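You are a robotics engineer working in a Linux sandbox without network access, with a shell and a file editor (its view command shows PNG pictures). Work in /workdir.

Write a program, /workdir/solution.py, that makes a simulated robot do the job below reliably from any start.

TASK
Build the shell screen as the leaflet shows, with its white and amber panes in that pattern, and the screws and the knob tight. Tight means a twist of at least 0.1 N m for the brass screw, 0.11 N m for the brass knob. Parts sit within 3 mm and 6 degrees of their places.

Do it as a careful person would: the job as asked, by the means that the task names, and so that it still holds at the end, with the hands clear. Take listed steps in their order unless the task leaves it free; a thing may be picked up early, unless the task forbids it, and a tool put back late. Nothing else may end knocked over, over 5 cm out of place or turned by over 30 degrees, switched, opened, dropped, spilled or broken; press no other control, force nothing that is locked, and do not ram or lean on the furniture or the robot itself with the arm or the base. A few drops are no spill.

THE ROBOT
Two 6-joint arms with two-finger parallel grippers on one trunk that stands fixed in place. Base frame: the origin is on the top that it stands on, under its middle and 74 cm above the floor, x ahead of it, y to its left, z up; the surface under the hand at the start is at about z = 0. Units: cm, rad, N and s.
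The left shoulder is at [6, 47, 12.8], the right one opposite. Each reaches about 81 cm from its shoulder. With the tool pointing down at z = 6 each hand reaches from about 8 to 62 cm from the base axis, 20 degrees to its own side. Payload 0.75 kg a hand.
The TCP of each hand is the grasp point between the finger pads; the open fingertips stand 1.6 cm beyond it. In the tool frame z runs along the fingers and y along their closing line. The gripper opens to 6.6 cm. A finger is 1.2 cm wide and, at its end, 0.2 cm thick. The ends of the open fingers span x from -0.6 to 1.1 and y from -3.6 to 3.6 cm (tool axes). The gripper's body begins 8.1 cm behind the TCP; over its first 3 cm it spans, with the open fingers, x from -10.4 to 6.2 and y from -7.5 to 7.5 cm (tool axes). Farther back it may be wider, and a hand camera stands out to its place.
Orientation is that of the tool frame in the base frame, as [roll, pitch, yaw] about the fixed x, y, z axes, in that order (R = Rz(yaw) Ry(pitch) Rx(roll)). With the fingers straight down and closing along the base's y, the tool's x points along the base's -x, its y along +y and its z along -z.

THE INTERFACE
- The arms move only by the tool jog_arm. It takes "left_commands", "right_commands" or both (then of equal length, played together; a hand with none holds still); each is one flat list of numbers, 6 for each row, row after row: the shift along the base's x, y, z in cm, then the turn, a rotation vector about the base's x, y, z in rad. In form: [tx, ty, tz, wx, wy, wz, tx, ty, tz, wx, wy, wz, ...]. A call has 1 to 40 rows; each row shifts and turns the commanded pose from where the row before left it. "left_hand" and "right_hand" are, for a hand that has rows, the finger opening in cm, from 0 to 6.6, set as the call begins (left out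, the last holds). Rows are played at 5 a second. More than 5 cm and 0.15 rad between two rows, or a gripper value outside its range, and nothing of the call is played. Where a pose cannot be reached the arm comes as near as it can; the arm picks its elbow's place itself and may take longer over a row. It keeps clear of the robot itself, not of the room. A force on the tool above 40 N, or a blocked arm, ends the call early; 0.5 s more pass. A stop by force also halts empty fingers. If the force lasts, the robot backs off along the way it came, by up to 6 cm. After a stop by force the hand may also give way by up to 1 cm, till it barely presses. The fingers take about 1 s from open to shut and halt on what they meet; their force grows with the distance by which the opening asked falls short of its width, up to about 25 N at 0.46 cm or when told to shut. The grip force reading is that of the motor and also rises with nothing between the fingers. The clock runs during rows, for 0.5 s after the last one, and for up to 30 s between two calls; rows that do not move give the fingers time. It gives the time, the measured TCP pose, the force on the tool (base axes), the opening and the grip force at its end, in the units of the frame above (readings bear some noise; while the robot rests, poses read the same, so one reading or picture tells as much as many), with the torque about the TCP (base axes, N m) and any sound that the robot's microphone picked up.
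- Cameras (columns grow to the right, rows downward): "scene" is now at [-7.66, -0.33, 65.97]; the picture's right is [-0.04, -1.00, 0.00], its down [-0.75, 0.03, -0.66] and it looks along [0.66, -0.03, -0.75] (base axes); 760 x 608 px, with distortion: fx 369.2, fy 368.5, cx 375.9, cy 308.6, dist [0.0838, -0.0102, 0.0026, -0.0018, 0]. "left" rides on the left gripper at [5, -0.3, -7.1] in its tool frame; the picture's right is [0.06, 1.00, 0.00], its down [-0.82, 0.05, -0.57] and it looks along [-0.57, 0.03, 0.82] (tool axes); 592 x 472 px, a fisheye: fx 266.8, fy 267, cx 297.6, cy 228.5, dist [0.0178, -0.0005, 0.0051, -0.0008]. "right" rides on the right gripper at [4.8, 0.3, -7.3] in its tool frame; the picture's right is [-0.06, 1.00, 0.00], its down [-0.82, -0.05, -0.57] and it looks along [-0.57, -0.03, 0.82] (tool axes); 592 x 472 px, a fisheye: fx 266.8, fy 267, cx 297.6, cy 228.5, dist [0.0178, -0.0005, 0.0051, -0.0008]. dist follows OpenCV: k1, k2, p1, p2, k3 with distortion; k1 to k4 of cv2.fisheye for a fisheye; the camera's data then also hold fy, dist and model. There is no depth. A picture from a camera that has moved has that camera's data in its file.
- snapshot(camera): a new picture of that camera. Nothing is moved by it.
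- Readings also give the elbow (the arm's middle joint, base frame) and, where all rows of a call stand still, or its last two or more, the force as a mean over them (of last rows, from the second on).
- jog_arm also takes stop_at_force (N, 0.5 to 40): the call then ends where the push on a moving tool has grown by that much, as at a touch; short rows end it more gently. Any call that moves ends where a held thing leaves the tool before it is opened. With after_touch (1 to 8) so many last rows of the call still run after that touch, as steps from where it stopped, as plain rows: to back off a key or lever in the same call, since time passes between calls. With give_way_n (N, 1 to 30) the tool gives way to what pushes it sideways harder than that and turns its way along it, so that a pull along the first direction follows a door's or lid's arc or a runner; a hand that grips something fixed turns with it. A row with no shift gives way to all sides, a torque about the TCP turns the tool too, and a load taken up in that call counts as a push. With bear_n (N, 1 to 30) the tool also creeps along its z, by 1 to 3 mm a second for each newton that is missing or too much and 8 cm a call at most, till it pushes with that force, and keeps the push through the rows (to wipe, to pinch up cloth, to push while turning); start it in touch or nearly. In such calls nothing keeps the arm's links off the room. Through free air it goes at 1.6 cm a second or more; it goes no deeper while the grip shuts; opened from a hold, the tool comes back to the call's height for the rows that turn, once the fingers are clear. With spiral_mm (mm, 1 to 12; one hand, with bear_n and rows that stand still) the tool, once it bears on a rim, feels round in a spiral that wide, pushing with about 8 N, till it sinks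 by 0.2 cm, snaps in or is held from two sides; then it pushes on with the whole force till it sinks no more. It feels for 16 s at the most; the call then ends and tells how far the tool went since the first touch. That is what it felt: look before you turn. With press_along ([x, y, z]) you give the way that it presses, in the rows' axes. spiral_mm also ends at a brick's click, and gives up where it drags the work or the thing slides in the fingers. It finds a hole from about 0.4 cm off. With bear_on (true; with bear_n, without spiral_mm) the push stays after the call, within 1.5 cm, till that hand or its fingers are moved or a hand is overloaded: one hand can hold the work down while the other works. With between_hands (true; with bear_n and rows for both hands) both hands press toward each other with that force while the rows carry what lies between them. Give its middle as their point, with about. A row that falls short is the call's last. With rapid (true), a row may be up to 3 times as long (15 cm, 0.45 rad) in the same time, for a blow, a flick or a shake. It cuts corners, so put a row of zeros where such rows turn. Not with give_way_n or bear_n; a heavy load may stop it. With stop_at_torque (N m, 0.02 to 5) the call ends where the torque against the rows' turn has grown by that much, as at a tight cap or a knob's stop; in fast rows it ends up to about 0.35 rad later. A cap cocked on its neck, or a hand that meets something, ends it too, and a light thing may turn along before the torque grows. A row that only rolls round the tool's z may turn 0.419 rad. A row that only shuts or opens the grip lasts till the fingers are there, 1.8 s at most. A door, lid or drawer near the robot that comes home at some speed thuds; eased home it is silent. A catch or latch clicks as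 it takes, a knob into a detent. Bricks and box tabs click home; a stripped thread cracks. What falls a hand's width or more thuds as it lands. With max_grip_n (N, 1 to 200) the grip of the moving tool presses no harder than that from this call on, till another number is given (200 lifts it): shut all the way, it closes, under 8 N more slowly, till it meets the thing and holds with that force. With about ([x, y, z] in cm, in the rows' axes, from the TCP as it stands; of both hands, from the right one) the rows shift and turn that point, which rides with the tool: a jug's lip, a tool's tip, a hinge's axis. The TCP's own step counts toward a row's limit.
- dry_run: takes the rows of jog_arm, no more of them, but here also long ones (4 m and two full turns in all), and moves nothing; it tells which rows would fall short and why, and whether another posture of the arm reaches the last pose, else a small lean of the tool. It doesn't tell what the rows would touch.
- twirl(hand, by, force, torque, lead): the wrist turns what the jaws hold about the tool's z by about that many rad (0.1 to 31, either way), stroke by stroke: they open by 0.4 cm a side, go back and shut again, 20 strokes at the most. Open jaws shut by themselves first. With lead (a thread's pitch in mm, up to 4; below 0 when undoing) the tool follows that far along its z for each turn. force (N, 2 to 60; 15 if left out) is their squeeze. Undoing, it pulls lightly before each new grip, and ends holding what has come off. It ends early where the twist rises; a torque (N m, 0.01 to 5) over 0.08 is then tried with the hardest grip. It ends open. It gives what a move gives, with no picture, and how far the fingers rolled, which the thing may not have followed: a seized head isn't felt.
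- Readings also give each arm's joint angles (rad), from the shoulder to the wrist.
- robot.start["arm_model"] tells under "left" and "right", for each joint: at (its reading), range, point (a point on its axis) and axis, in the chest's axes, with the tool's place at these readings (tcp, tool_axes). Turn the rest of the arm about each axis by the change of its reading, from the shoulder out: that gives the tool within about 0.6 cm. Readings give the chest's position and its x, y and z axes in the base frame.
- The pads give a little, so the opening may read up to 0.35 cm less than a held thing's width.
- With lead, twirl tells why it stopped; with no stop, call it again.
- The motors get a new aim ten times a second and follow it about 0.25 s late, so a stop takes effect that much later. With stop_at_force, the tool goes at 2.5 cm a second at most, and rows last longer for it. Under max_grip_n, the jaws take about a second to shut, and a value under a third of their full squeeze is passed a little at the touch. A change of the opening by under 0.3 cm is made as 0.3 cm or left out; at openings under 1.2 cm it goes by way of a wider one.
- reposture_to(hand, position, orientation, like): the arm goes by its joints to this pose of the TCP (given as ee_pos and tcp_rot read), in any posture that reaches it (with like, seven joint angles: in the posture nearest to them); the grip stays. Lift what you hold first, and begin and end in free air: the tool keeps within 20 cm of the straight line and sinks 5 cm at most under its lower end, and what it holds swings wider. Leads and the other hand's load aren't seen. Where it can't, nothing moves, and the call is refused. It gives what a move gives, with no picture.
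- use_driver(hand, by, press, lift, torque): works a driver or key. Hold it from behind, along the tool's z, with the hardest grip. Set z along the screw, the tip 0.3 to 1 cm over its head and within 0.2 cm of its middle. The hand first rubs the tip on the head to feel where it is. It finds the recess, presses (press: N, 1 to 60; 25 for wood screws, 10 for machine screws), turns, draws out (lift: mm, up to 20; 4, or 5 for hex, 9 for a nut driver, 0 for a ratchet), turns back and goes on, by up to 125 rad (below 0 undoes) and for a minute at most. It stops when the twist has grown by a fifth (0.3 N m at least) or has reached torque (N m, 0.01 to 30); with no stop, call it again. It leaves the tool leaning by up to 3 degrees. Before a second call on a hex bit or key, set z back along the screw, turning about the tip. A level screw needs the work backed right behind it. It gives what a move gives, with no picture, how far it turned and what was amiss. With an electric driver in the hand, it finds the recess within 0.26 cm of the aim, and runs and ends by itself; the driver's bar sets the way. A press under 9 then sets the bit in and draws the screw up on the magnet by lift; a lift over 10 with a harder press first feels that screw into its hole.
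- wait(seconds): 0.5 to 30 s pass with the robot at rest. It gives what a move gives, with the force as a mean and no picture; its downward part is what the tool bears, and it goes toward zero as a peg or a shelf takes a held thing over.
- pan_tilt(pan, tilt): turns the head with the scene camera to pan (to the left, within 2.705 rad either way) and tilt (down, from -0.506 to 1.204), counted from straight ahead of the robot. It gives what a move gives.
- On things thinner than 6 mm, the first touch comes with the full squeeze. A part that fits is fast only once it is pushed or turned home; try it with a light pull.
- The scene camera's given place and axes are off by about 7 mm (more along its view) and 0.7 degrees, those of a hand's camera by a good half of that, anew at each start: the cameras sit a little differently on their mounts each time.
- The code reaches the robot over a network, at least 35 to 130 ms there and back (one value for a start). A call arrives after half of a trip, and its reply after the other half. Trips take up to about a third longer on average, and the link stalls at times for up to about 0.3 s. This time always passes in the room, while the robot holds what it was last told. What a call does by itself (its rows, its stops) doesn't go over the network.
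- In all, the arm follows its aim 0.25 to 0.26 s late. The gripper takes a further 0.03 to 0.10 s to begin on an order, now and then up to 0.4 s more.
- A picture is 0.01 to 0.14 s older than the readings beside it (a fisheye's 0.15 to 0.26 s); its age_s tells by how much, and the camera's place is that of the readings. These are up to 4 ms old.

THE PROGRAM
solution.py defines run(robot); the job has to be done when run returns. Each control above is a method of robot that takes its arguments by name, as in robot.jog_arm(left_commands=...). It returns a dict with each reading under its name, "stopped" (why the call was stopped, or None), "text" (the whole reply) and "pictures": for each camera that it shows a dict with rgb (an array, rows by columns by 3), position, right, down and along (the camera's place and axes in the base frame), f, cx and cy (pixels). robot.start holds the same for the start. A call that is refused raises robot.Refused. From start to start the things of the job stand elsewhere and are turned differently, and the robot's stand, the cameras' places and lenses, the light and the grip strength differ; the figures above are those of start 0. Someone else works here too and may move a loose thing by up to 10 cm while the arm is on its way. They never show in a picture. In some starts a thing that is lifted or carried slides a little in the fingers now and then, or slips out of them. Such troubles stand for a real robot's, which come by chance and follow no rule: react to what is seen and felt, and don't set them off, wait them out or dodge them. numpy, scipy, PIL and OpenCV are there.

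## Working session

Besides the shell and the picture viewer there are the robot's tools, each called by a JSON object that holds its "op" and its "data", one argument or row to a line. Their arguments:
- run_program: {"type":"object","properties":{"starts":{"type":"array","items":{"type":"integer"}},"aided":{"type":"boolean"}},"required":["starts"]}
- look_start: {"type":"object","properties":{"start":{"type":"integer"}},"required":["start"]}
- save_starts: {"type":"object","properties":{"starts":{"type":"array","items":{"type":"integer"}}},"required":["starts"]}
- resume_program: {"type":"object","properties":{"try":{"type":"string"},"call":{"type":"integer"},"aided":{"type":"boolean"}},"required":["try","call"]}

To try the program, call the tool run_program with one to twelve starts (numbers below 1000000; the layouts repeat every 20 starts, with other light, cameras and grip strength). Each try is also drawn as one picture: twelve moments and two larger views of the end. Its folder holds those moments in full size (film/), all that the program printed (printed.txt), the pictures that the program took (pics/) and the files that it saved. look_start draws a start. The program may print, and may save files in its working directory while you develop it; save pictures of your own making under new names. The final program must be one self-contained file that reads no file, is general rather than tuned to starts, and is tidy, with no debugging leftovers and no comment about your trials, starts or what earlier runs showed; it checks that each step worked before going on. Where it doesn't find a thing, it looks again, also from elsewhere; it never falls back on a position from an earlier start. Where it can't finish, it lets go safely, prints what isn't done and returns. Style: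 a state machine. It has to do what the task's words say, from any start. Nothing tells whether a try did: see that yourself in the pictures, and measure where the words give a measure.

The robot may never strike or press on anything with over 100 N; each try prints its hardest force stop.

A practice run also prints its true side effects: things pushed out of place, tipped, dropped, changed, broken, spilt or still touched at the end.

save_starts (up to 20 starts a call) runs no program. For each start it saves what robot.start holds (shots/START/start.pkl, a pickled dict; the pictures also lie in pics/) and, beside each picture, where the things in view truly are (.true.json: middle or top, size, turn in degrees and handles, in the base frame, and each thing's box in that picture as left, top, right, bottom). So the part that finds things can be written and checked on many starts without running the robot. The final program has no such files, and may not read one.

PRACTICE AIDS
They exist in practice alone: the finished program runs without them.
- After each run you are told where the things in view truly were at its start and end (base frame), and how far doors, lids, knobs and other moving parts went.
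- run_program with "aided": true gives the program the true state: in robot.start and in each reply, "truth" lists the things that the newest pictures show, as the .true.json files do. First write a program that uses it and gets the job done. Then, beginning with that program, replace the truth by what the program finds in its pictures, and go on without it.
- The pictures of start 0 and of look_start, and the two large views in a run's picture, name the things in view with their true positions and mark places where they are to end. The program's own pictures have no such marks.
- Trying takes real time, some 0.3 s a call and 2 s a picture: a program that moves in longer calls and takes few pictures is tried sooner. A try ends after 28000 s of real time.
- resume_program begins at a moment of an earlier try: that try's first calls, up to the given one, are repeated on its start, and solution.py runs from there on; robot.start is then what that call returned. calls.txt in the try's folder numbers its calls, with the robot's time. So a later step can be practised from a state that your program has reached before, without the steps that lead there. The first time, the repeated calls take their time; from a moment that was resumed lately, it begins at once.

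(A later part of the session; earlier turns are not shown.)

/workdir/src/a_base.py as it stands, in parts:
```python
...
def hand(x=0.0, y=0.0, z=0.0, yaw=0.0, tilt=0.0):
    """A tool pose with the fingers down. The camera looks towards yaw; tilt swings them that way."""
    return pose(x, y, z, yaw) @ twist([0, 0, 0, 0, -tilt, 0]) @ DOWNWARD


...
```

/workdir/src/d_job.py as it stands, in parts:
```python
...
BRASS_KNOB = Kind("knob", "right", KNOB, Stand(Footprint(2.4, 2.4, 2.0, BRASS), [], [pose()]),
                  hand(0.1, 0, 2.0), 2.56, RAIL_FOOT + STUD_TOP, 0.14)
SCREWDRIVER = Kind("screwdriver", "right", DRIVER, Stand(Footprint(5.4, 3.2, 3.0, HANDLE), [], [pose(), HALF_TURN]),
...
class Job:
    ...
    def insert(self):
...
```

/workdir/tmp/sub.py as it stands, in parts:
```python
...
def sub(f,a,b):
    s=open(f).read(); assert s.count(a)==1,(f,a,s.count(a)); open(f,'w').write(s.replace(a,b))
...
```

```bash
cd /workdir; sed -n 340,670p src/d_job.py; cat src/dev.py src/x2.py build.py
```

```text
            for self.place, self.stands in self.candidates(view):
                self.travel(self.arm, self.over_place(self.place, 6), width=min(self.kind.thickness + 3, WIDE_OPEN))
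                if self.sight_place(0.4, 0.08):
                    return State.GRASP
        raise Trouble(f"no {self.kind.name} is to be found")

    def gripping(self):
        return max(0.05, self.kind.thickness - 0.5) < self.arm.width < self.kind.thickness + 0.25

    def slip_doubt(self, held):
        """How a part may have shifted in the fingers, as a covariance in its own axes."""
        to_part = adjoint(inverse(held) @ pose(z=1))
        lengthwise = 0.03 if self.kind is BRASS_SCREW else 0.1
        turns = (0.02, 0.03, 0.03) if self.kind is SCREWDRIVER else (0.015, 0.03, 0.01)
        return to_part @ spread(0.12, 0.03, lengthwise, *turns) @ to_part.T

    def fit_held(self, view, held, doubt):
        return fit(view, Shape(self.kind.pieces), self.arm.tool @ held, doubt, [(self.screen, self.world.frame)])

    def find_held(self, view):
        """Finds the part in its own hand's view, however far it has slid. Gives the doubt that is left."""
        found = self.fit_held(view, self.held, self.slip_doubt(self.held))
        if found.score < 0.55:
            swings = np.arange(-0.2, 1.9, 0.2) if self.kind is SCREWDRIVER else []
            guesses = [self.held] + [swung(self.held, swing) for swing in swings]
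            found = max([found] + [self.fit_held(view, guess, 12 * self.slip_doubt(guess)) for guess in guesses],
                        key=lambda each: each.score)
        if found.score < 0.43:
            raise Trouble(f"the {self.kind.name} is not as it was in the fingers")
        self.held = inverse(self.arm.tool) @ found.pose
        if self.kind is SCREWDRIVER:
            return self.slip_doubt(self.held)
        return found.covariance + spread(0.03, 0.03, 0.08, 0.002, 0.002, 0.004)

    def grasp(self):
        arm, kind = self.arm, self.kind
        arm.move(self.over_place(self.place, 3), width=kind.thickness + 2)
        if not self.sight_place(0.2, 0.03):
            raise Trouble(f"the {kind.name} is gone")
        goal = self.over_place(self.place)
        arm.move(raised(goal, 0.8), step=1)
        arm.move(goal, step=0.6)
        arm.settle(goal, sideways=0.1, upward=0.15)
        miss = untwist(inverse(self.facing(self.place) @ kind.grip) @ arm.tool)
        arm.grip(0)
        if not self.gripping():
            raise Trouble(f"the fingers missed the {kind.name}")
        self.held = inverse(kind.grip @ twist(miss * [1, 0, 1, 0, 1, 0])) @ kind.lying
        self.stage = State.CARRY
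        if kind is SCREWDRIVER:
            self.stage = State.STOW if self.step.seat is None else State.STAND_UP
            self.driver_home = self.place if self.driver_home is None else self.driver_home
        arm.move(raised(arm.tool, 4), step=1)
        self.find_held(arm.look())
        return self.stage

    # ----- Fitting a part

    def over_seat(self, height, shift=(0, 0)):
        """The hand's pose that has the part's foot at a height over its seat. Round parts go straight down."""
        place, foot = self.seat @ pose(*shift, height - self.step.seat[2, 3]), self.held[:3, 3]
        return self.arm.leaning(place @ (DOWNWARD @ pose(*-foot) if self.kind.twist else inverse(self.held)), foot)

    def foot(self):
        """The height of the held part's foot."""
        return (self.arm.tool @ self.held)[2, 3] - self.world.frame[2, 3]

    def watch(self, height):
        """Puts the idle hand where it sees the screen from the side, about the seat and this height."""
        sign, along = self.helper.sign, np.clip(self.step.seat[0, 3], -BAY, BAY)
        height = max(13, height + (10 if self.kind.twist else 6))
        goal = self.world.frame @ hand(along, 16 * sign, height, -sign * np.pi / 2, 0.65)
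        if np.linalg.norm(gap(goal, self.helper.tool)[:3]) > 1:
            self.helper.move(goal, width=WIDE_OPEN)

    def sight_both(self):
        """Finds the screen and the held part in the views of both hands."""
        self.world.loosen_frame(0.05, 0.004)
        views, seen = [], False
        for arm in (self.arm, self.helper):
            views.append(arm.look())
            self.arm.hide_fingers(views[-1])
            part = (Shape(self.kind.pieces), self.arm.tool @ self.held)
            seen |= self.world.sight_frame(views[-1], self.screen, arm, [part])
            if arm is self.arm:
                doubt = self.find_held(views[0])
        if not seen:
            raise Trouble("the frame is not where it was")
        found = self.fit_held(views[1], self.held, doubt)
        if found.score > 0.45:
            self.held = inverse(self.arm.tool) @ found.pose

    def carry(self):
        arm, kind = self.arm, self.kind
        self.watch(kind.entry)
        hover = self.over_seat(kind.entry + 1.6)
        if kind is GROOVED_POST:
            self.travel(arm, self.over_seat(kind.entry + 1.6, (0, 8)), hover[2, 3])
            arm.move(hover)
        else:
            self.travel(arm, hover, hover[2, 3] + 0.8)
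        self.sight_both()
        return State.TIGHTEN if kind is SCREWDRIVER else State.INSERT

    def aim(self, shift):
        """Lines the held part up just over its seat."""
        arm, entry = self.arm, self.kind.entry
        hover = self.over_seat(entry + 0.5, shift)
        if np.linalg.norm(gap(hover, arm.tool)[3:]) > 0.012 or self.foot() > entry + 1:
            arm.move(hover, step=0.6)
        for last in (False, True):
            foot = self.held[:3, 3]
            arm.line_up(foot, carry(self.over_seat(entry, shift), foot), 0.5)
            if not last:
                self.sight_both()

    def let_go(self, stage):
        """Opens the fingers. Without the part in them, the step goes on from this stage."""
        self.held, self.stage = None, stage
        self.arm.grip(min(self.kind.thickness + 1.5, WIDE_OPEN))

    def insert(self):
        arm, kind, seat = self.arm, self.kind, self.step.seat[2, 3]
        for shift in AIM_SHIFTS:
            self.aim(shift)
            arm.dip(self.foot() - kind.entry + 0.7)
            self.sight_both()
            if self.foot() < kind.entry - 0.3:
                lowest = seat + 0.1 if kind.twist else max(seat - 0.6, LOWEST_IN_BAY - self.held[2, 3])
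                arm.move(self.over_seat(lowest), step=0.4 if kind.twist else 0.8, touching=True)
                if self.foot() < max(seat + 0.95, lowest + 0.6):
                    break
            arm.dip(self.foot() - kind.entry - 0.5)
        else:
            raise Trouble(f"the {kind.name} would not go in")
        if kind.twist:
            return self.reach_stage(State.FASTEN)
        self.let_go(State.CHECK)
        arm.move(raised(arm.tool, max(3, 21 - arm.tool[2, 3])), step=1.5)
        return State.CHECK

    def fasten(self):
        """Runs a screw or the knob down with the fingers, stroke by stroke, until the twist rises."""
        arm, kind = self.arm, self.kind
        self.withdraw(self.helper)
        if self.held is not None:
            arm.roll(ROLL_RANGE, 0.2)
            self.let_go(State.FASTEN)
        else:
            self.travel(arm, arm.leaning(self.seat @ kind.grip @ pose(z=-2)), width=kind.thickness + 1.5)
        for stroke in range(12):
            arm.roll(-ROLL_RANGE, 0.4)
            self.world.loosen_frame(0.1, 0.008)
            self.sight_frame(arm)
            seat = pose(*self.seat[:3, 3], heading(arm.tool @ DOWNWARD))
            grip = arm.leaning(raised(seat @ kind.grip, 0.2 + max(0, 0.35 - 0.09 * stroke)), (0, 0, FINGERTIP))
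            arm.settle(grip, (0, 0, FINGERTIP), upward=0.1)
            arm.grip(0)
            if not self.gripping():
                raise Trouble(f"the fingers missed the {kind.name}")
            tight = all(arm.roll(ROLL_RANGE, pace, stop_at_torque=kind.twist) for pace in (0.2, 0.1))
            self.let_go(State.CHECK if tight else State.FASTEN)
            if tight:
                break
        else:
            if kind is BRASS_KNOB:
                raise Trouble("the knob does not get tight")
        arm.move(arm.leaning(raised(arm.tool, 3)), step=1.5)
        return State.CHECK

    def check(self):
        """Looks whether the part sits in its seat: at a round one from above, at others from the side."""
        kind, eye = self.kind, self.arm if self.kind.twist else self.helper
        if kind.twist:
            self.travel(eye, eye.leaning(self.seat @ kind.grip @ pose(z=-3.5)))
        else:
            self.withdraw(self.arm)
            self.watch(self.step.seat[2, 3] + 3)
        view = eye.look()
        self.world.loosen_frame(0.1, 0.008)
        if not self.world.sight_frame(view, self.screen, eye):
            raise Trouble("the frame is not where it was")
        found = fit(view, Shape(kind.pieces), self.seat, spread(0.1, 0.05, 0.4, 0.01, 0.02, 0.01),
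                    [(self.screen, self.world.frame)])
        if found.score < 0.45:
            self.stage = State.FIND
            raise Trouble(f"the {kind.name} is not in its seat")
        if np.linalg.norm(gap(found.pose, self.seat)[:3]) > 0.3:
            self.stage = State.FASTEN if kind.twist else State.CHECK
            raise Trouble(f"the {kind.name} is not quite home")
        self.withdraw(self.arm)
        helper = self.helper
        self.count_step()
        if self.done == len(LEAFLET):
            return State.FINISH
        if self.arm is helper:
            self.withdraw(helper)
        return State.PARK

    # ----- The screwdriver

    def on_tip(self, spot, yaw, tilt, swing):
        """The hand's pose that has the screwdriver's tip on a spot, at this angle to the fingers."""
        turned = hand(yaw=yaw, tilt=tilt)
        return pose(*(spot - (turned @ swung(self.held, swing))[:3, 3])) @ turned

    def stand_up(self):
        """Sets the screwdriver on its tip and swings the hand up, so that it pivots in a light grip.

        It leans a little the way it is to pivot, so that the push on its tip helps.
        """
        arm, spot = self.arm, np.r_[self.driver_home[:2, 3] + (0, 7), TRAY_FLOOR]
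        yaw = arm.bearing(self.driver_home) + 1.65
        self.travel(arm, hand(*spot[:2], 13, yaw), 13)
        self.find_held(arm.look())
        swing = swing_of(self.held)
        tilt = min(swing, STEEPEST_TILT)
        if swing > tilt + 0.12:
            self.lay_driver_down()
            raise Trouble("the screwdriver has to be taken anew")
        arm.move(*(self.on_tip(spot + [0, 0, height], yaw, tilt, swing) for height in (3, 1)))
        arm.grip(0, PIVOT_GRIP)
        arm.move(self.on_tip(spot - [0, 0, 0.4], yaw, tilt, swing), step=0.4, touching=True)
        for _ in range(6):
            pressed = (arm.tool @ self.held)[:3, 3] - [0, 0, 0.6]
            goal = max(0, swing - 0.5)
            stages = np.linspace((tilt, swing), (min(goal + 0.15 * np.sign(swing), STEEPEST_TILT), goal), 10)
            arm.follow([self.on_tip(pressed, yaw, *stage) for stage in stages], touching=True)
            self.held = swung(self.held, goal)
            self.find_held(arm.look())
            tilt, swing = stages[-1, 0], swing_of(self.held)
            if abs(swing) < 0.04 or swing > STEEPEST_TILT:
                break
        arm.grip(0)
        arm.move(raised(arm.tool, 4), step=1)
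        self.find_held(arm.look())
        if abs(swing_of(self.held)) > 0.1:
            raise Trouble("the screwdriver does not stand straight in the fingers")
        return self.reach_stage(State.CARRY)

    def drive(self):
        """Presses the screwdriver down and turns it. Tells whether the screw stopped it."""
        self.arm.dip(self.foot() - self.kind.entry + 1)
        return self.arm.roll(ROLL_RANGE, 0.12, self.held[:3, 3], stop_at_torque=self.kind.twist)

    def tighten(self):
        for shift in AIM_SHIFTS:
            self.aim(shift)
            tight = self.drive() and self.drive()
            self.arm.dip(-1)
            if tight:
                break
        else:
            raise Trouble("the screw does not get tight")
        self.count_step()
        return self.reach_stage(State.STOW if self.step.seat is None else State.CARRY)

    def lay_driver_down(self):
        """Sets the screwdriver's tip where it lay and lowers the handle, which pivots in a light grip."""
        arm, home = self.arm, self.facing(self.driver_home)
        spot, yaw = np.r_[carry(home, (HANDLE_MIDDLE, 0, 0))[:2], TRAY_FLOOR], heading(home) + np.pi
        way = [self.on_tip(spot - [0, 0, 0.1], yaw, 0, swing)
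               for swing in np.linspace(min(swing_of(self.held), STEEPEST_TILT), STEEPEST_TILT, 26)]
        way = [raised(each, max(0, TRAY_FLOOR + FINGERTIP + 0.35 - each[2, 3])) for each in way]
        self.travel(arm, raised(way[0], 3), RAIL_TOP + 9.5)
        arm.move(raised(way[0], 0.9), step=1)
        arm.grip(0, PIVOT_GRIP)
        arm.move(way[0], step=0.4, touching=True)
        arm.follow(way, touching=True)
        self.let_go(State.FIND)
        arm.move(raised(arm.tool, 6), step=1)

    def stow(self):
        self.lay_driver_down()
        self.place, self.stands = self.driver_home, []
        seen, off = self.sight_place(0.8, 0.2), gap(self.place, self.driver_home)
        if self.setbacks == 0 and not (seen and np.hypot(*off[:2]) < 3.5 and abs(off[5]) < 0.4):
            raise Trouble("the screwdriver is not in its place")
        self.withdraw(self.arm)
        self.count_step()
        return State.PARK

    # ----- Setbacks and the end

    def recover(self):
        """Frees and withdraws both hands, keeping hold of a part that is still held, and finds the frame."""
        for arm in self.arms.values():
            if arm is self.arm and self.held is not None:
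                arm.grip(0)
                if not self.gripping():
                    self.held = None
                    self.stage = State.FIND
                elif self.stage is State.FASTEN:
                    self.held = None
            if arm is not self.arm or self.held is None:
                arm.grip(min(arm.width + 1.5, WIDE_OPEN))
            self.withdraw(arm)
        if self.stage is State.CALIBRATE:
            return State.CALIBRATE
        self.find_frame()
        return State.PARK

    def give_up(self):
        """Says what is left and puts a held part back where it came from."""
        print("Not done:", ", ".join(f"{step.deed} {step.kind.name}" for step in LEAFLET[self.done:]))
        if self.held is not None and self.kind is SCREWDRIVER:
            self.lay_driver_down()
        elif self.held is not None:
            goal = self.facing(self.place) @ inverse(self.held)
            self.travel(self.arm, raised(goal, 3), self.kind.entry + 2.4 + self.held[2, 3])
            self.arm.move(raised(goal, 0.2), step=0.6, touching=True)
        return State.FINISH

    def finish(self):
        self.held = None
        for arm in self.arms.values():
            arm.grip(min(arm.width + 1.5, WIDE_OPEN))
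            self.withdraw(arm)
        return State.DONE


def run(robot):
    Job(robot).run()


# ============================ DEV ONLY ============================
import pickle as _pk, time as _time, traceback as _tb, base64 as _b64, zlib as _zl
np.set_printoptions(precision=2, suppress=True, linewidth=200)
_LOG = []; _TRUTH = {}; _N = [0]; _FITS = []; _T0 = _time.time()
def P(m):
    e = Rotation.from_matrix(m[:3, :3]).as_euler('xyz', degrees=True)
    return f"({m[0,3]:.2f},{m[1,3]:.2f},{m[2,3]:.2f}|{e[0]:.1f},{e[1]:.1f},{e[2]:.1f})"
def H(m): return P(m @ DOWNWARD)
def D(d): return f"[{d[0]:.2f} {d[1]:.2f} {d[2]:.2f}|{np.degrees(d[3]):.1f} {np.degrees(d[4]):.1f} {np.degrees(d[5]):.1f}]"
class _Spy:
    def __init__(s, robot): s._r = robot; s.start = robot.start; s.Refused = robot.Refused; s.last = robot.start
    def __getattr__(s, name):
        f = getattr(s._r, name)
        def call(**kw):
            r = f(**kw); _N[0] += 1
            if name != 'snapshot' and name != 'dry_run':
                s.last = r
                extra = [l for l in r['text'].split('\n') if not l.startswith(('left', 'right', 'time_s', 'chest', 'head pan'))]
                extra = [l for l in extra if not l.startswith('stops so far') and l != r['stopped']]
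                if extra or r['stopped']: print('   #%d' % _N[0], name, 'STOP' if r['stopped'] else '', (r['stopped'] or '')[:110], ' / '.join(extra)[:300])
            if r.get('truth'): _TRUTH['t'] = r['truth']
            return r
        return call
_fit0, _align0, _view0, _follow0 = fit, align_edges, View.__init__, Arm.follow
def _vinit(s, picture, camera):
    _view0(s, picture, camera); s.n = _N[0]; s.picture = picture; s.marks = []; _FITS.append(s)
View.__init__ = _vinit
def align_edges(view, edges, place, guess, covariance):
    f = _align0(view, edges, place, guess, covariance)
    view.marks.append((view.project(carry(guess, edges.points)), view.project(carry(f.pose, edges.points)), f.score))
    return f
def fit(view, shape, guess, covariance, others=()):
    f = _fit0(view, shape, guess, covariance, others)
    name = next((k for k, v in globals().items() if v is shape.pieces), None) or getattr(shape, 'name', len(shape.pieces))
    if view.fisheye or _VERB: print(f'   #{view.n} fit {name} score {f.score:.2f} at {P(f.pose)} moved {D(untwist(inverse(guess) @ f.pose))} sd {D(np.sqrt(np.diag(f.covariance)))}')
    _LOG.append(dict(n=view.n, camera=view.camera.copy(), hidden=np.packbits(view.hidden), name=name, shape=(shape.pieces, getattr(shape, 'cover', ())), guess=guess, cov=covariance, others=[(s.pieces, getattr(s, 'cover', ()), p) for s, p in others], pose=f.pose, score=f.score))
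    return f
_shape0 = Shape.__init__
def _sinit(s, pieces, cover=()): _shape0(s, pieces, cover); s.cover = cover
Shape.__init__ = _sinit
_VERB = 0
def _follow(s, path, **kw):
    try: _follow0(s, path, **kw)
    finally:
        r = s.robot.last
        print(f"   #{_N[0]} {s.side} -> {H(path[-1])} err {D(gap(s.tool, path[-1]))} F {r[s.side + '_ft_force']} w {s.width} {'T' if kw.get('touching') else ''}")
Arm.follow = _follow
def _tr(name):
    return [(t['centre'], t['yaw'], t['tilt']) for t in _TRUTH.get('t', []) if name in t['name']]
def _tz(arm):
    r = arm.robot.last
    return -Rotation.from_euler('xyz', r[arm.side + '_tcp_rot']).as_matrix()[:, 2] @ r[arm.side + '_torque']
def _after(cls, name, show):
    f = getattr(cls, name)
    def g(s, *a, **kw):
        n = _N[0]; r = f(s, *a, **kw); print(f'   #{_N[0]} {name}', show(s, a, kw, r, _N[0] - n)); return r
    setattr(cls, name, g)
def _foot(j):
    m = inverse(j.seat) @ j.arm.tool @ j.held
    return f"foot {m[0,3]:.2f} {m[1,3]:.2f} {j.foot() - j.kind.entry:.2f} rot {np.degrees(untwist(m)[3:])} held {j.held[:3, 3]} {_tr(j.kind.name.replace('screwdriver', 'screw')) if j.kind.twist else ''}"
_after(Job, 'sight_both', lambda j, a, kw, r, n: _foot(j))
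_after(Job, 'aim', lambda j, a, kw, r, n: f'{np.array(a[0])} calls {n} ' + _foot(j))
_after(Job, 'find_held', lambda j, a, kw, r, n: f'held {P(DOWNWARD @ j.held)} ' + (str(_tr('driver')) if j.kind is SCREWDRIVER else ''))
_after(Job, 'choose_berths', lambda j, a, kw, r, n: {k: P(v) for k, v in j.berths.items()})
_after(Job, 'drive', lambda j, a, kw, r, n: f'{r} ' + _foot(j))
_after(Arm, 'dip', lambda s, a, kw, r, n: f"{a[0]:.2f} {H(s.tool)} F {s.robot.last[s.side + '_ft_force']}")
_after(Arm, 'grip', lambda s, a, kw, r, n: f"{a} w {s.width} force {s.robot.last[s.side + '_grip_force']}")
_after(Arm, 'roll', lambda s, a, kw, r, n: f"{a[:2]} {kw} -> {r} at {s.joints[ROLL]:.2f} Tz {_tz(s):.3f} {H(s.tool)} w {s.width} {_tr('screw') + _tr('knob') if a[0] < 0 else ''}")
_ff0 = Arm.fit_fingers
def _ff(s, c):
    try: return _ff0(s, c)
    finally: print('   fingers', s.side, 'score %.2f' % _FITS[-1].marks[-1][2], D(untwist(inverse(s.given_mount) @ s.mount)))
Arm.fit_fingers = _ff
def _dump():
    pics = {}
    for v in _FITS:
        pics[v.n] = dict(v.picture, rgb=cv2.imencode('.png', v.picture['rgb'])[1], marks=v.marks, camera=v.camera)
    _pk.dump((pics, _LOG), open('fits.pkl', 'wb'))
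    print('calls', _N[0], 'real', round(_time.time() - _T0))
def _state(job):
    for a in job.arms.values(): a.robot = None
    r = job.robot; job.robot = job.world.robot = None
    cls = (Job, Arm, Calibration, Kinematics, Shape)
    def enc(o):
        if isinstance(o, cls): return ('obj', type(o).__name__, {k: enc(v) for k, v in vars(o).items() if not (type(o) is Calibration and k == 'arms')})
        if isinstance(o, dict): return {k: enc(v) for k, v in o.items()}
        if type(o) in (list, tuple): return type(o)(enc(v) for v in o)
        if isinstance(o, Enum): return ('enum', o.name)
        return o
    b = _pk.dumps(enc(job))
    job.robot = job.world.robot = r
    for a in job.arms.values(): a.robot = r
    return b
def _restore(b, robot):
    def dec(o):
        if type(o) is tuple and o and isinstance(o[0], str) and o[0] == 'obj':
            x = object.__new__(globals()[o[1]]); x.__dict__.update({k: dec(v) for k, v in o[2].items()}); return x
        if type(o) is tuple and o and isinstance(o[0], str) and o[0] == 'enum': return State[o[1]]
        if isinstance(o, dict): return {k: dec(v) for k, v in o.items()}
        if type(o) in (list, tuple): return type(o)(dec(v) for v in o)
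        return o
    job = dec(_pk.loads(b)); job.robot = job.world.robot = robot; job.world.arms = job.arms
    for a in job.arms.values(): a.robot = robot
    return job
_STATES = {}
def _wrap_state(name):
    f = getattr(Job, name)
    def g(job):
        if job.done >= _UNTIL: return State.DONE
        _STATES[_N[0]] = (name, _state(job))
        print(f'== #{_N[0]} t={job.robot.last["time_s"]:.0f} {name.upper()} step {job.done} {LEAFLET[min(job.done, len(LEAFLET) - 1)].kind.name} frame {P(job.world.frame)}')
        return f(job)
    setattr(Job, name, g)
for _s in State:
    if hasattr(Job, _s.name.lower()): _wrap_state(_s.name.lower())
def run(robot):
    robot = _Spy(robot)
    try:
        if _RESUME:
            _N[0], name, b = _RESUME
            job = _restore(_zl.decompress(_b64.b64decode(b)), robot)
            _after_resume(job)
            job.run(State[name.upper()])
        else: Job(robot).run()
    except Exception: _tb.print_exc(file=__import__('sys').stdout)
    _pk.dump(_STATES, open('states.pkl', 'wb'))
    _dump()
def _after_resume(job): pass
#!/usr/bin/env python3
"""build.py [-u UNTIL] [-r RUN CALL] [-x extra.py] [-f]"""
import argparse,pickle,base64,zlib,glob
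p=argparse.ArgumentParser();p.add_argument('-u',type=int,default=99);p.add_argument('-r',nargs=2);p.add_argument('-x');p.add_argument('-f',action='store_true');a=p.parse_args()
rd=lambda f:open('/workdir/src/'+f).read()
s='\n\n'.join(rd(f).rstrip('\n')+'\n' for f in ['a_base.py','b_vision.py','c_arm.py','d_job.py'])
if not a.f:
    res=None
    if a.r:
        st=pickle.load(open(glob.glob(f'/workdir/runs/{a.r[0]}*/states.pkl')[0],'rb')); n,b=st[int(a.r[1])]
        res=(int(a.r[1]),n,base64.b64encode(zlib.compress(b)).decode()); print('resume at',n)
    s+=rd('dev.py')+f'_UNTIL = {a.u}\n_RESUME = {res!r}\n'+rd('x2.py')+(rd(a.x) if a.x else '')
open('/workdir/solution.py','w').write(s); compile(s,'solution.py','exec')
```

```bash
cd /workdir; cat tmp/sub.py; python3 - <<'E'
import sys; sys.path.insert(0,'tmp')
from sub import *
sub(J,"hand(0.1, 0, 2.0), 2.56,","hand(0.1, 0, 2.1), 2.56,")
E
./build.py
```

```text
A,B,C,J='src/a_base.py','src/b_vision.py','src/c_arm.py','src/d_job.py'
def sub(f,a,b):
    s=open(f).read(); assert s.count(a)==1,(f,a,s.count(a)); open(f,'w').write(s.replace(a,b))
def between(f,a,b,new):
    s=open(f).read(); i=s.index(a); j=s.index(b,i); open(f,'w').write(s[:i]+new+s[j:])
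```

{"op": "run_program", "data": {
  "starts": [1,2,4,6],
  "aided": true
}}

```text
start 1: the program ran to its end; ended at 719 s after 343 calls; force stops 0; side effects: none; picture: runs/033_start1/film.png
truly, at the start (base frame, cm): screen frame middle [34.3, 2.0, 8.4], turned -22.0 degrees; white pane middle [23.6, 31.7, 3.4], turned -95.0 degrees; amber pane middle [35.6, 30.7, 3.4], turned -95.0 degrees; white pane middle [27.6, 31.4, 3.4], turned -95.0 degrees; amber pane middle [39.6, 30.4, 3.4], turned -95.0 degrees; white pane middle [31.6, 31.0, 3.4], turned -95.0 degrees; amber pane middle [43.6, 30.1, 3.4], turned -95.0 degrees; grooved post middle [26.7, 20.4, 8.3], turned -95.0 degrees; grooved post middle [38.7, 19.4, 8.3], turned -95.0 degrees; cross bar middle [35.7, -27.7, 1.2], turned -94.0 degrees; cross bar middle [31.0, -27.0, 1.2], turned -103.0 degrees; cross bar middle [26.2, -26.3, 1.2], turned -96.0 degrees; top rail middle [34.7, -20.6, 1.9], turned -8.0 degrees; brass screw middle [42.2, -34.9, 1.4], turned -98.0 degrees; brass screw middle [41.7, -38.3, 1.4], turned -98.0 degrees; brass knob middle [42.6, -28.7, 1.8], turned -98.0 degrees
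truly, at the end (base frame, cm): screen frame middle [22.9, -2.8, 8.4], turned -16.0 degrees; white pane middle [29.3, -4.7, 6.0], turned -16.0 degrees; amber pane middle [35.5, 30.8, 3.4], turned -95.0 degrees; white pane middle [16.5, -0.9, 6.0], turned -16.0 degrees; amber pane middle [39.5, 30.4, 3.4], turned -95.0 degrees; white pane middle [31.5, 31.1, 3.4], turned -95.0 degrees; amber pane middle [22.9, -2.8, 6.0], turned -16.0 degrees; grooved post middle [19.7, -1.9, 8.9], turned -16.0 degrees; grooved post middle [26.1, -3.7, 8.9], turned -16.0 degrees; cross bar middle [35.7, -27.7, 1.2], turned -94.0 degrees; cross bar middle [31.0, -27.0, 1.2], turned -103.0 degrees; cross bar middle [26.3, -25.9, 1.2], turned -96.0 degrees; top rail middle [34.7, -20.6, 1.9], turned -8.0 degrees; brass screw middle [42.2, -34.9, 1.4], turned -98.0 degrees; brass screw middle [41.7, -38.3, 1.4], turned -98.0 degrees; brass knob middle [42.6, -28.7, 1.8], turned -98.0 degrees
0,18.85|0.6,0.1,-16.0) moved [0.00 -0.00 0.00|0.0 0.0 0.0] sd [0.13 0.04 0.10|0.9 1.7 0.6]
   #329 fit BAR score 0.00 at (16.34,-1.00,18.85|0.6,0.1,-16.0) moved [0.00 -0.00 0.00|0.0 0.0 0.0] sd [0.43 0.12 0.35|3.0 6.0 2.0]
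CARRY: the cross bar is not as it was in the fingers
== #329 t=674 RECOVER step 5 cross bar frame (22.86,-2.87,0.00|0.0,0.0,-15.8)
   #330 grip (6.6,) w 6.59 force 0.0
   #331 left -> (22.00,31.00,26.00|0.0,-0.0,-34.4) err [-0.02 0.01 -0.01|-0.4 -0.2 0.0] F [0.7, -0.9, -0.2] w 6.59 
   #332 grip (0,) w 1.08 force 33.0
   #333 right -> (15.00,-20.00,20.60|-0.0,-0.0,0.0) err [0.12 0.21 -0.46|-0.5 -0.1 -0.1] F [1.0, 3.9, 0.7] w 1.08 
== #334 t=687 PARK step 5 cross bar frame (22.86,-2.87,-0.00|0.0,0.0,-15.9)
== #334 t=687 CARRY step 5 cross bar frame (22.86,-2.87,-0.00|0.0,0.0,-15.9)
   #335 left -> (20.77,14.36,22.80|-0.0,-37.2,-105.9) err [-0.09 0.02 0.02|0.0 -0.4 0.0] F [-1.4, 1.0, -4.4] w 6.59 
   #336 right -> (16.96,-1.18,20.60|-0.0,0.3,-15.8) err [-0.15 -0.21 0.36|0.5 0.2 -0.1] F [-2.4, -4.8, -0.3] w 1.08 
   #337 fit 24 score 0.89 at (22.88,-2.89,0.01|-0.0,0.0,-15.9) moved [0.03 -0.01 0.01|-0.0 0.0 0.1] sd [0.01 0.01 0.02|0.0 0.1 0.0]
   #337 fit BAR score 0.00 at (16.18,-1.18,18.79|0.5,0.2,-15.9) moved [0.00 -0.00 0.00|-0.0 0.0 0.0] sd [0.13 0.04 0.10|0.9 1.7 0.6]
   #337 fit BAR score 0.00 at (16.18,-1.18,18.79|0.5,0.2,-15.9) moved [0.00 -0.00 0.00|-0.0 0.0 0.0] sd [0.43 0.12 0.35|3.0 6.0 2.0]
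CARRY: the cross bar is not as it was in the fingers
== #337 t=694 GIVE_UP step 5 cross bar frame (22.88,-2.88,0.00|-0.0,0.0,-15.9)
Not done: fit the cross bar, fit the cross bar, fit the cross bar, fit the amber pane, fit the white pane, fit the amber pane, fit the top rail, fit the screw, fit the screw, tighten a screw with the screwdriver, tighten a screw with the screwdriver, put back the screwdriver, fit the knob
   #338 right -> (26.09,-25.68,6.03|-0.0,0.3,84.6) err [0.23 0.13 -0.34|0.3 -1.5 -0.1] F [-0.3, -1.2, -1.7] w 1.08 
   #339 right -> (26.09,-25.68,3.23|-0.0,0.3,84.6) err [0.12 0.17 -0.27|0.4 -0.9 0.3] F [-2.0, -1.1, -1.3] w 1.08 T
== #339 t=705 FINISH step 5 cross bar frame (22.88,-2.88,0.00|-0.0,0.0,-15.9)
   #340 grip (6.6,) w 6.59 force 0.0
   #341 left -> (22.00,31.00,26.00|0.0,-0.0,-34.4) err [-0.08 0.02 0.03|-0.1 -0.1 0.2] F [-3.6, 2.9, -5.5] w 6.59 
   #342 grip (2.58,) w 2.59 force 0.1
   #343 right -> (22.00,-31.00,26.00|0.0,-0.0,34.4) err [-0.05 -0.04 -0.25|-0.2 -0.3 0.5] F [1.6, 2.0, 2.6] w 2.59 
calls 343 real 806

start 2: the program ran to its end; ended at 700 s after 354 calls; force stops 0; side effects: none; picture: runs/033_start2/film.png
truly, at the start (base frame, cm): screen frame middle [34.7, 3.8, 8.4], turned -155.0 degrees; white pane middle [24.2, 35.4, 3.4], turned -99.0 degrees; amber pane middle [36.1, 33.4, 3.4], turned -99.0 degrees; white pane middle [28.2, 34.7, 3.4], turned -99.0 degrees; amber pane middle [40.0, 32.8, 3.4], turned -99.0 degrees; white pane middle [32.1, 34.1, 3.4], turned -99.0 degrees; amber pane middle [44.0, 32.2, 3.4], turned -99.0 degrees; grooved post middle [26.4, 23.9, 8.3], turned -99.0 degrees; grooved post middle [38.2, 21.9, 8.3], turned -99.0 degrees; cross bar middle [35.3, -21.6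, 1.2], turned -90.0 degrees; cross bar middle [30.5, -21.2, 1.2], turned -99.0 degrees; cross bar middle [25.8, -20.8, 1.2], turned -92.0 degrees; top rail middle [33.9, -14.6, 1.9], turned -4.0 degrees; brass screw middle [42.3, -28.3, 1.4], turned -94.0 degrees; brass screw middle [42.1, -31.8, 1.4], turned -94.0 degrees; brass knob middle [42.3, -22.1, 1.8], turned -94.0 degrees
truly, at the end (base frame, cm): screen frame middle [23.5, -2.3, 8.4], turned 168.0 degrees; white pane middle [16.9, -1.0, 6.0], turned -12.0 degrees; amber pane middle [23.5, -2.3, 6.0], turned -11.0 degrees; amber pane middle [40.0, 32.8, 3.4], turned -99.0 degrees; white pane middle [32.1, 34.1, 3.4], turned -99.0 degrees; amber pane middle [43.9, 32.2, 3.4], turned -99.0 degrees; grooved post middle [26.8, -3.0, 8.9], turned -12.0 degrees; grooved post middle [20.2, -1.6, 8.9], turned -12.0 degrees; cross bar middle [35.3, -21.6, 1.2], turned -90.0 degrees; cross bar middle [30.6, -21.2, 1.2], turned -99.0 degrees; cross bar middle [25.8, -20.8, 1.2], turned -93.0 degrees; top rail middle [33.9, -14.6, 1.9], turned -4.0 degrees; brass screw middle [42.3, -28.3, 1.4], turned -94.0 degrees; brass screw middle [42.1, -31.8, 1.4], turned -94.0 degrees; brass knob middle [42.3, -22.1, 1.8], turned -94.0 degrees; stubby screwdriver middle [29.2, -29.1, 2.1], turned -4.0 degrees
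80|0.5,0.3,-12.3) moved [-0.00 -0.00 0.00|-0.0 -0.0 -0.0] sd [0.12 0.03 0.10|0.9 1.7 0.6]
   #340 fit BAR score 0.00 at (17.01,-1.11,18.80|0.5,0.3,-12.3) moved [-0.00 -0.00 0.00|-0.0 -0.0 -0.0] sd [0.43 0.12 0.35|3.0 6.0 2.0]
CARRY: the cross bar is not as it was in the fingers
== #340 t=656 RECOVER step 5 cross bar frame (23.64,-2.52,0.01|-0.0,0.0,-12.8)
   #341 grip (6.6,) w 6.59 force 0.0
   #342 left -> (22.00,31.00,26.00|0.0,-0.0,-34.4) err [-0.02 0.08 -0.07|-0.2 0.1 0.2] F [0.0, -1.1, 0.6] w 6.59 
   #343 grip (0,) w 1.09 force 29.8
   #344 right -> (15.00,-20.00,20.50|-0.0,-0.0,0.0) err [0.14 0.12 -0.55|-0.5 -0.2 -0.1] F [1.7, 3.7, 1.5] w 1.09 
== #345 t=668 PARK step 5 cross bar frame (23.65,-2.50,-0.00|0.0,0.0,-12.7)
== #345 t=668 CARRY step 5 cross bar frame (23.65,-2.50,-0.00|0.0,0.0,-12.7)
   #346 left -> (20.59,14.59,22.80|-0.0,-37.2,-102.7) err [-0.07 0.03 -0.03|0.2 -0.1 -0.2] F [1.1, -2.1, 0.3] w 6.59 
   #347 right -> (17.39,-1.10,20.50|0.1,-1.2,-12.6) err [-0.15 -0.11 0.49|0.5 0.0 0.1] F [-1.7, -9.1, -3.6] w 1.09 
   #348 fit 24 score 0.89 at (23.64,-2.49,0.01|0.0,0.0,-12.8) moved [-0.02 0.00 0.02|-0.0 0.0 -0.1] sd [0.01 0.01 0.02|0.0 0.0 0.0]
   #348 fit BAR score 0.00 at (16.97,-1.12,18.85|0.6,0.2,-12.6) moved [-0.00 0.00 0.00|-0.0 0.0 -0.0] sd [0.12 0.03 0.10|0.9 1.7 0.6]
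   #348 fit BAR score 0.00 at (16.97,-1.12,18.85|0.6,0.2,-12.6) moved [-0.00 0.00 0.00|-0.0 0.0 -0.0] sd [0.43 0.12 0.35|3.0 6.0 2.0]
CARRY: the cross bar is not as it was in the fingers
== #348 t=676 GIVE_UP step 5 cross bar frame (23.65,-2.49,0.00|0.0,0.0,-12.8)
Not done: fit the cross bar, fit the cross bar, fit the cross bar, fit the amber pane, fit the white pane, fit the amber pane, fit the top rail, fit the screw, fit the screw, tighten a screw with the screwdriver, tighten a screw with the screwdriver, put back the screwdriver, fit the knob
   #349 right -> (25.49,-20.85,5.74|0.1,-1.2,86.7) err [0.21 0.22 -0.44|0.5 -1.3 0.2] F [0.0, 1.5, -0.5] w 1.09 
   #350 right -> (25.49,-20.85,2.94|0.1,-1.2,86.7) err [0.17 0.14 -0.18|0.3 -1.0 -0.1] F [-1.8, -2.0, 2.0] w 1.09 T
== #350 t=685 FINISH step 5 cross bar frame (23.65,-2.49,0.00|0.0,0.0,-12.8)
   #351 grip (6.6,) w 6.59 force 0.2
   #352 left -> (22.00,31.00,26.00|0.0,-0.0,-34.4) err [-0.03 -0.04 -0.10|-0.3 -0.2 0.0] F [-2.1, 0.8, -3.1] w 6.59 
   #353 grip (2.59,) w 2.59 force 0.0
   #354 right -> (22.00,-31.00,26.00|0.0,-0.0,34.4) err [0.06 -0.12 -0.22|-0.3 -0.5 0.1] F [1.3, 0.6, 0.1] w 2.59 
calls 354 real 790

start 4: the program ran to its end; ended at 386 s after 189 calls; force stops 0; side effects: none; picture: runs/033_start4/film.png
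truly, at the start (base frame, cm): screen frame middle [33.6, -1.0, 8.4], turned 93.0 degrees; white pane middle [24.1, 31.7, 3.4], turned -92.0 degrees; amber pane middle [36.0, 31.3, 3.4], turned -92.0 degrees; white pane middle [28.1, 31.5, 3.4], turned -92.0 degrees; amber pane middle [40.0, 31.2, 3.4], turned -92.0 degrees; white pane middle [32.0, 31.4, 3.4], turned -92.0 degrees; amber pane middle [44.0, 31.1, 3.4], turned -92.0 degrees; grooved post middle [27.7, 20.5, 8.3], turned -92.0 degrees; grooved post middle [39.7, 20.2, 8.3], turned -92.0 degrees; cross bar middle [34.9, -32.5, 1.2], turned -82.0 degrees; cross bar middle [30.2, -32.9, 1.2], turned -91.0 degrees; cross bar middle [25.4, -33.2, 1.2], turned -84.0 degrees; top rail middle [32.4, -25.9, 1.9], turned 4.0 degrees; brass screw middle [42.9, -38.1, 1.4], turned -86.0 degrees; brass screw middle [43.2, -41.6, 1.4], turned -86.0 degrees; brass knob middle [41.9, -32.0, 1.8], turned -86.0 degrees
truly, at the end (base frame, cm): screen frame middle [22.9, 3.1, 8.4], turned -165.0 degrees; white pane middle [24.1, 31.6, 3.4], turned -92.0 degrees; amber pane middle [36.1, 31.3, 3.4], turned -92.0 degrees; white pane middle [28.1, 31.5, 3.4], turned -92.0 degrees; amber pane middle [40.1, 31.2, 3.4], turned -92.0 degrees; white pane middle [32.1, 31.4, 3.4], turned -92.0 degrees; amber pane middle [44.1, 31.1, 3.4], turned -92.0 degrees; grooved post middle [27.8, 20.5, 8.3], turned -92.0 degrees; grooved post middle [39.7, 20.2, 8.3], turned -92.0 degrees; cross bar middle [34.9, -32.5, 1.2], turned -82.0 degrees; cross bar middle [30.2, -32.9, 1.2], turned -91.0 degrees; cross bar middle [25.4, -33.2, 1.2], turned -84.0 degrees; top rail middle [32.4, -25.9, 1.9], turned 4.0 degrees; brass screw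 middle [42.9, -38.1, 1.4], turned -86.0 degrees; brass screw middle [43.2, -41.6, 1.4], turned -86.0 degrees; brass knob middle [41.9, -32.0, 1.8], turned -86.0 degrees
0.0,0.0,14.8)
   #173 left -> (20.22,2.07,18.23|0.3,0.9,14.3) err [-0.03 0.05 0.12|-0.1 0.1 0.1] F [-0.1, 1.2, -2.1] w 1.54 
   #176 fit FRAME score 0.90 at (23.15,2.84,-0.01|-0.0,0.1,14.9) moved [-0.04 -0.02 -0.01|-0.0 0.1 0.0] sd [0.01 0.01 0.02|0.0 0.1 0.0]
   #176 fit POST score 0.76 at (20.01,1.82,3.57|-0.4,0.2,15.0) moved [-0.01 0.01 0.02|0.1 0.0 -0.0] sd [0.04 0.03 0.05|0.1 0.2 0.4]
   #176 find_held held (-0.07,-0.06,-14.80|-0.3,-0.9,0.5) 
   #177 fit FRAME score 0.90 at (23.21,2.88,0.02|0.0,-0.0,14.8) moved [0.03 0.02 0.02|0.0 -0.0 -0.0] sd [0.01 0.02 0.01|0.1 0.1 0.1]
   #177 fit POST score 0.93 at (20.04,1.83,3.56|-0.4,0.2,15.0) moved [0.02 -0.00 -0.01|0.0 0.0 0.0] sd [0.02 0.04 0.06|0.2 0.1 0.5]
   #177 sight_both foot 0.06 -0.19 0.65 rot [-0.37  0.16  0.2 ] held [ 0.05 -0.06 14.81] 
   #181 aim [0 0] calls 9 foot 0.03 -0.11 0.66 rot [-0.35  0.17  0.2 ] held [ 0.05 -0.06 14.81] 
   #182 dip 1.36 (20.35,1.93,16.96|1.6,1.1,14.4) F [-1.7, 5.5, -4.5]
   #183 fit FRAME score 0.89 at (23.20,2.86,-0.00|-0.0,-0.0,14.8) moved [0.01 -0.01 0.00|-0.0 -0.0 -0.0] sd [0.01 0.01 0.01|0.0 0.1 0.0]
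   #183 fit POST score 0.00 at (19.92,2.14,2.16|1.4,0.2,15.1) moved [0.00 -0.00 0.00|-0.0 -0.0 -0.0] sd [0.43 0.21 0.10|0.9 1.7 0.6]
   #183 fit POST score 0.00 at (19.92,2.14,2.16|1.4,0.2,15.1) moved [0.00 -0.00 0.00|-0.0 -0.0 -0.0] sd [1.49 0.73 0.35|3.0 6.0 2.0]
INSERT: the post is not as it was in the fingers
== #183 t=361 GIVE_UP step 0 post frame (23.18,2.86,-0.00|-0.0,0.0,14.8)
Not done: fit the post, fit the post, fit the white pane, fit the amber pane, fit the white pane, fit the cross bar, fit the cross bar, fit the cross bar, fit the amber pane, fit the white pane, fit the amber pane, fit the top rail, fit the screw, fit the screw, tighten a screw with the screwdriver, tighten a screw with the screwdriver, put back the screwdriver, fit the knob
   #184 left -> (28.21,20.16,18.41|0.3,0.9,-92.4) err [0.04 -0.03 0.11|-0.2 -0.6 -0.0] F [0.0, 0.1, -1.1] w 1.54 
   #185 left -> (28.21,20.16,15.61|0.3,0.9,-92.4) err [0.01 -0.08 0.02|-0.3 -0.4 -0.1] F [2.6, -1.3, 1.2] w 1.54 T
== #185 t=371 FINISH step 0 post frame (23.18,2.86,-0.00|-0.0,0.0,14.8)
   #186 grip (3.04,) w 3.04 force 0.0
   #187 left -> (22.00,31.00,26.00|0.0,-0.0,-34.4) err [0.05 -0.04 -0.04|-0.1 -0.2 -0.1] F [2.5, -1.7, 2.0] w 3.04 
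   #188 grip (6.6,) w 6.58 force 0.0
   #189 right -> (22.00,-31.00,26.00|0.0,-0.0,34.4) err [-0.05 0.08 0.02|0.2 0.1 -0.2] F [0.8, 1.2, 0.1] w 6.58 
calls 189 real 455

start 6: the program ran to its end; ended at 320 s after 160 calls; force stops 0; side effects: none; picture: runs/033_start6/film.png
truly, at the start (base frame, cm): screen frame middle [29.4, -2.1, 8.4], turned -46.0 degrees; white pane middle [23.0, 31.5, 3.4], turned -90.0 degrees; amber pane middle [35.0, 31.5, 3.4], turned -90.0 degrees; white pane middle [27.0, 31.5, 3.4], turned -90.0 degrees; amber pane middle [39.0, 31.5, 3.4], turned -90.0 degrees; white pane middle [31.0, 31.5, 3.4], turned -90.0 degrees; amber pane middle [43.0, 31.5, 3.4], turned -90.0 degrees; grooved post middle [27.0, 20.5, 8.3], turned -90.0 degrees; grooved post middle [39.0, 20.5, 8.3], turned -90.0 degrees; cross bar middle [34.8, -30.1, 1.2], turned -85.0 degrees; cross bar middle [30.0, -30.2, 1.2], turned -94.0 degrees; cross bar middle [25.2, -30.3, 1.2], turned -87.0 degrees; top rail middle [32.7, -23.4, 1.9], turned 1.0 degrees; brass screw middle [42.4, -36.2, 1.4], turned -89.0 degrees; brass screw middle [42.5, -39.7, 1.4], turned -89.0 degrees; brass knob middle [41.8, -30.0, 1.8], turned -89.0 degrees
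truly, at the end (base frame, cm): screen frame middle [22.9, 3.2, 8.4], turned 14.0 degrees; white pane middle [23.0, 31.6, 3.4], turned -90.0 degrees; amber pane middle [35.0, 31.5, 3.4], turned -90.0 degrees; white pane middle [27.0, 31.5, 3.4], turned -90.0 degrees; amber pane middle [39.0, 31.5, 3.4], turned -90.0 degrees; white pane middle [31.0, 31.5, 3.4], turned -90.0 degrees; amber pane middle [43.0, 31.5, 3.4], turned -90.0 degrees; grooved post middle [25.9, 27.8, 3.0], turned 90.0 degrees; grooved post middle [39.0, 20.5, 8.3], turned -90.0 degrees; cross bar middle [34.8, -30.1, 1.2], turned -85.0 degrees; cross bar middle [30.0, -30.2, 1.2], turned -94.0 degrees; cross bar middle [25.2, -30.3, 1.2], turned -87.0 degrees; top rail middle [32.7, -23.4, 1.9], turned 1.0 degrees; brass screw middle [42.4, -36.2, 1.4], turned -89.0 degrees; brass screw middle [42.5, -39.7, 1.4], turned -89.0 degrees; brass knob middle [41.8, -30.0, 1.8], turned -89.0 degrees
   #148 left -> (20.42,2.36,18.13|0.7,0.7,13.5) err [0.05 -0.05 -0.10|0.2 0.1 0.1] F [2.8, -6.8, 1.9] w 1.53 
   #150 fit FRAME score 0.91 at (23.31,3.10,-0.02|0.0,0.0,14.2) moved [0.01 -0.00 -0.02|0.0 0.0 0.0] sd [0.01 0.01 0.02|0.0 0.1 0.0]
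   #150 fit POST score 0.79 at (20.04,2.26,3.33|0.2,-0.1,14.2) moved [0.03 0.01 0.03|0.0 -0.3 -0.1] sd [0.04 0.03 0.05|0.1 0.2 0.4]
   #150 find_held held (-0.18,-0.16,-14.69|-0.7,-1.0,0.6) 
   #151 fit FRAME score 0.93 at (23.30,3.09,-0.01|-0.0,0.0,14.2) moved [-0.01 -0.00 -0.01|-0.0 0.0 0.0] sd [0.01 0.02 0.01|0.1 0.1 0.1]
   #151 fit POST score 0.93 at (20.03,2.25,3.30|0.2,-0.0,14.2) moved [-0.01 -0.00 -0.02|-0.0 0.1 -0.0] sd [0.02 0.04 0.05|0.2 0.1 0.5]
   #151 sight_both foot -0.01 -0.01 0.40 rot [ 0.22 -0.03 -0.  ] held [ 0.19 -0.17 14.71] 
   #152 aim [0 0] calls 5 foot 0.02 -0.06 0.47 rot [ 0.09 -0.08 -0.02] held [ 0.19 -0.17 14.71] 
   #153 dip 1.17 (20.50,2.11,16.95|2.0,0.8,13.6) F [1.6, -2.9, 0.3]
   #154 fit FRAME score 0.91 at (23.30,3.12,0.01|-0.0,-0.0,14.2) moved [0.00 0.03 0.01|-0.0 -0.0 -0.0] sd [0.01 0.01 0.01|0.0 0.1 0.0]
   #154 fit POST score 0.00 at (20.00,2.38,2.20|1.4,0.0,14.2) moved [0.00 -0.00 0.00|-0.0 0.0 -0.0] sd [0.43 0.21 0.10|0.9 1.7 0.6]
   #154 fit POST score 0.00 at (20.00,2.38,2.20|1.4,0.0,14.2) moved [0.00 -0.00 0.00|-0.0 0.0 -0.0] sd [1.48 0.72 0.35|3.0 6.0 2.0]
INSERT: the post is not as it was in the fingers
== #154 t=297 GIVE_UP step 0 post frame (23.30,3.12,-0.00|-0.0,0.0,14.2)
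Not done: fit the post, fit the post, fit the white pane, fit the amber pane, fit the white pane, fit the cross bar, fit the cross bar, fit the cross bar, fit the amber pane, fit the white pane, fit the amber pane, fit the top rail, fit the screw, fit the screw, tighten a screw with the screwdriver, tighten a screw with the screwdriver, put back the screwdriver, fit the knob
   #155 left -> (27.40,20.08,18.21|0.7,0.9,-90.8) err [0.16 -0.01 0.11|-0.4 -0.5 -0.2] F [2.2, -0.6, -0.9] w 1.53 
   #156 left -> (27.40,20.08,15.41|0.7,0.9,-90.8) err [0.05 -0.57 1.42|-2.3 -1.6 -0.0] F [0.5, -2.3, 15.7] w 1.53 T
== #156 t=306 FINISH step 0 post frame (23.30,3.12,-0.00|-0.0,0.0,14.2)
   #157 grip (3.0300000000000002,) w 3.04 force 0.1
   #158 left -> (22.00,31.00,26.00|0.0,-0.0,-34.4) err [-0.12 0.05 0.14|-0.4 -0.5 0.0] F [0.0, -0.2, 0.5] w 3.04 
   #159 grip (6.6,) w 6.58 force 0.1
   #160 right -> (22.00,-31.00,26.00|0.0,-0.0,34.4) err [0.00 0.01 0.02|0.3 0.1 -0.2] F [-0.7, -1.8, -5.9] w 6.58 
calls 160 real 375
```

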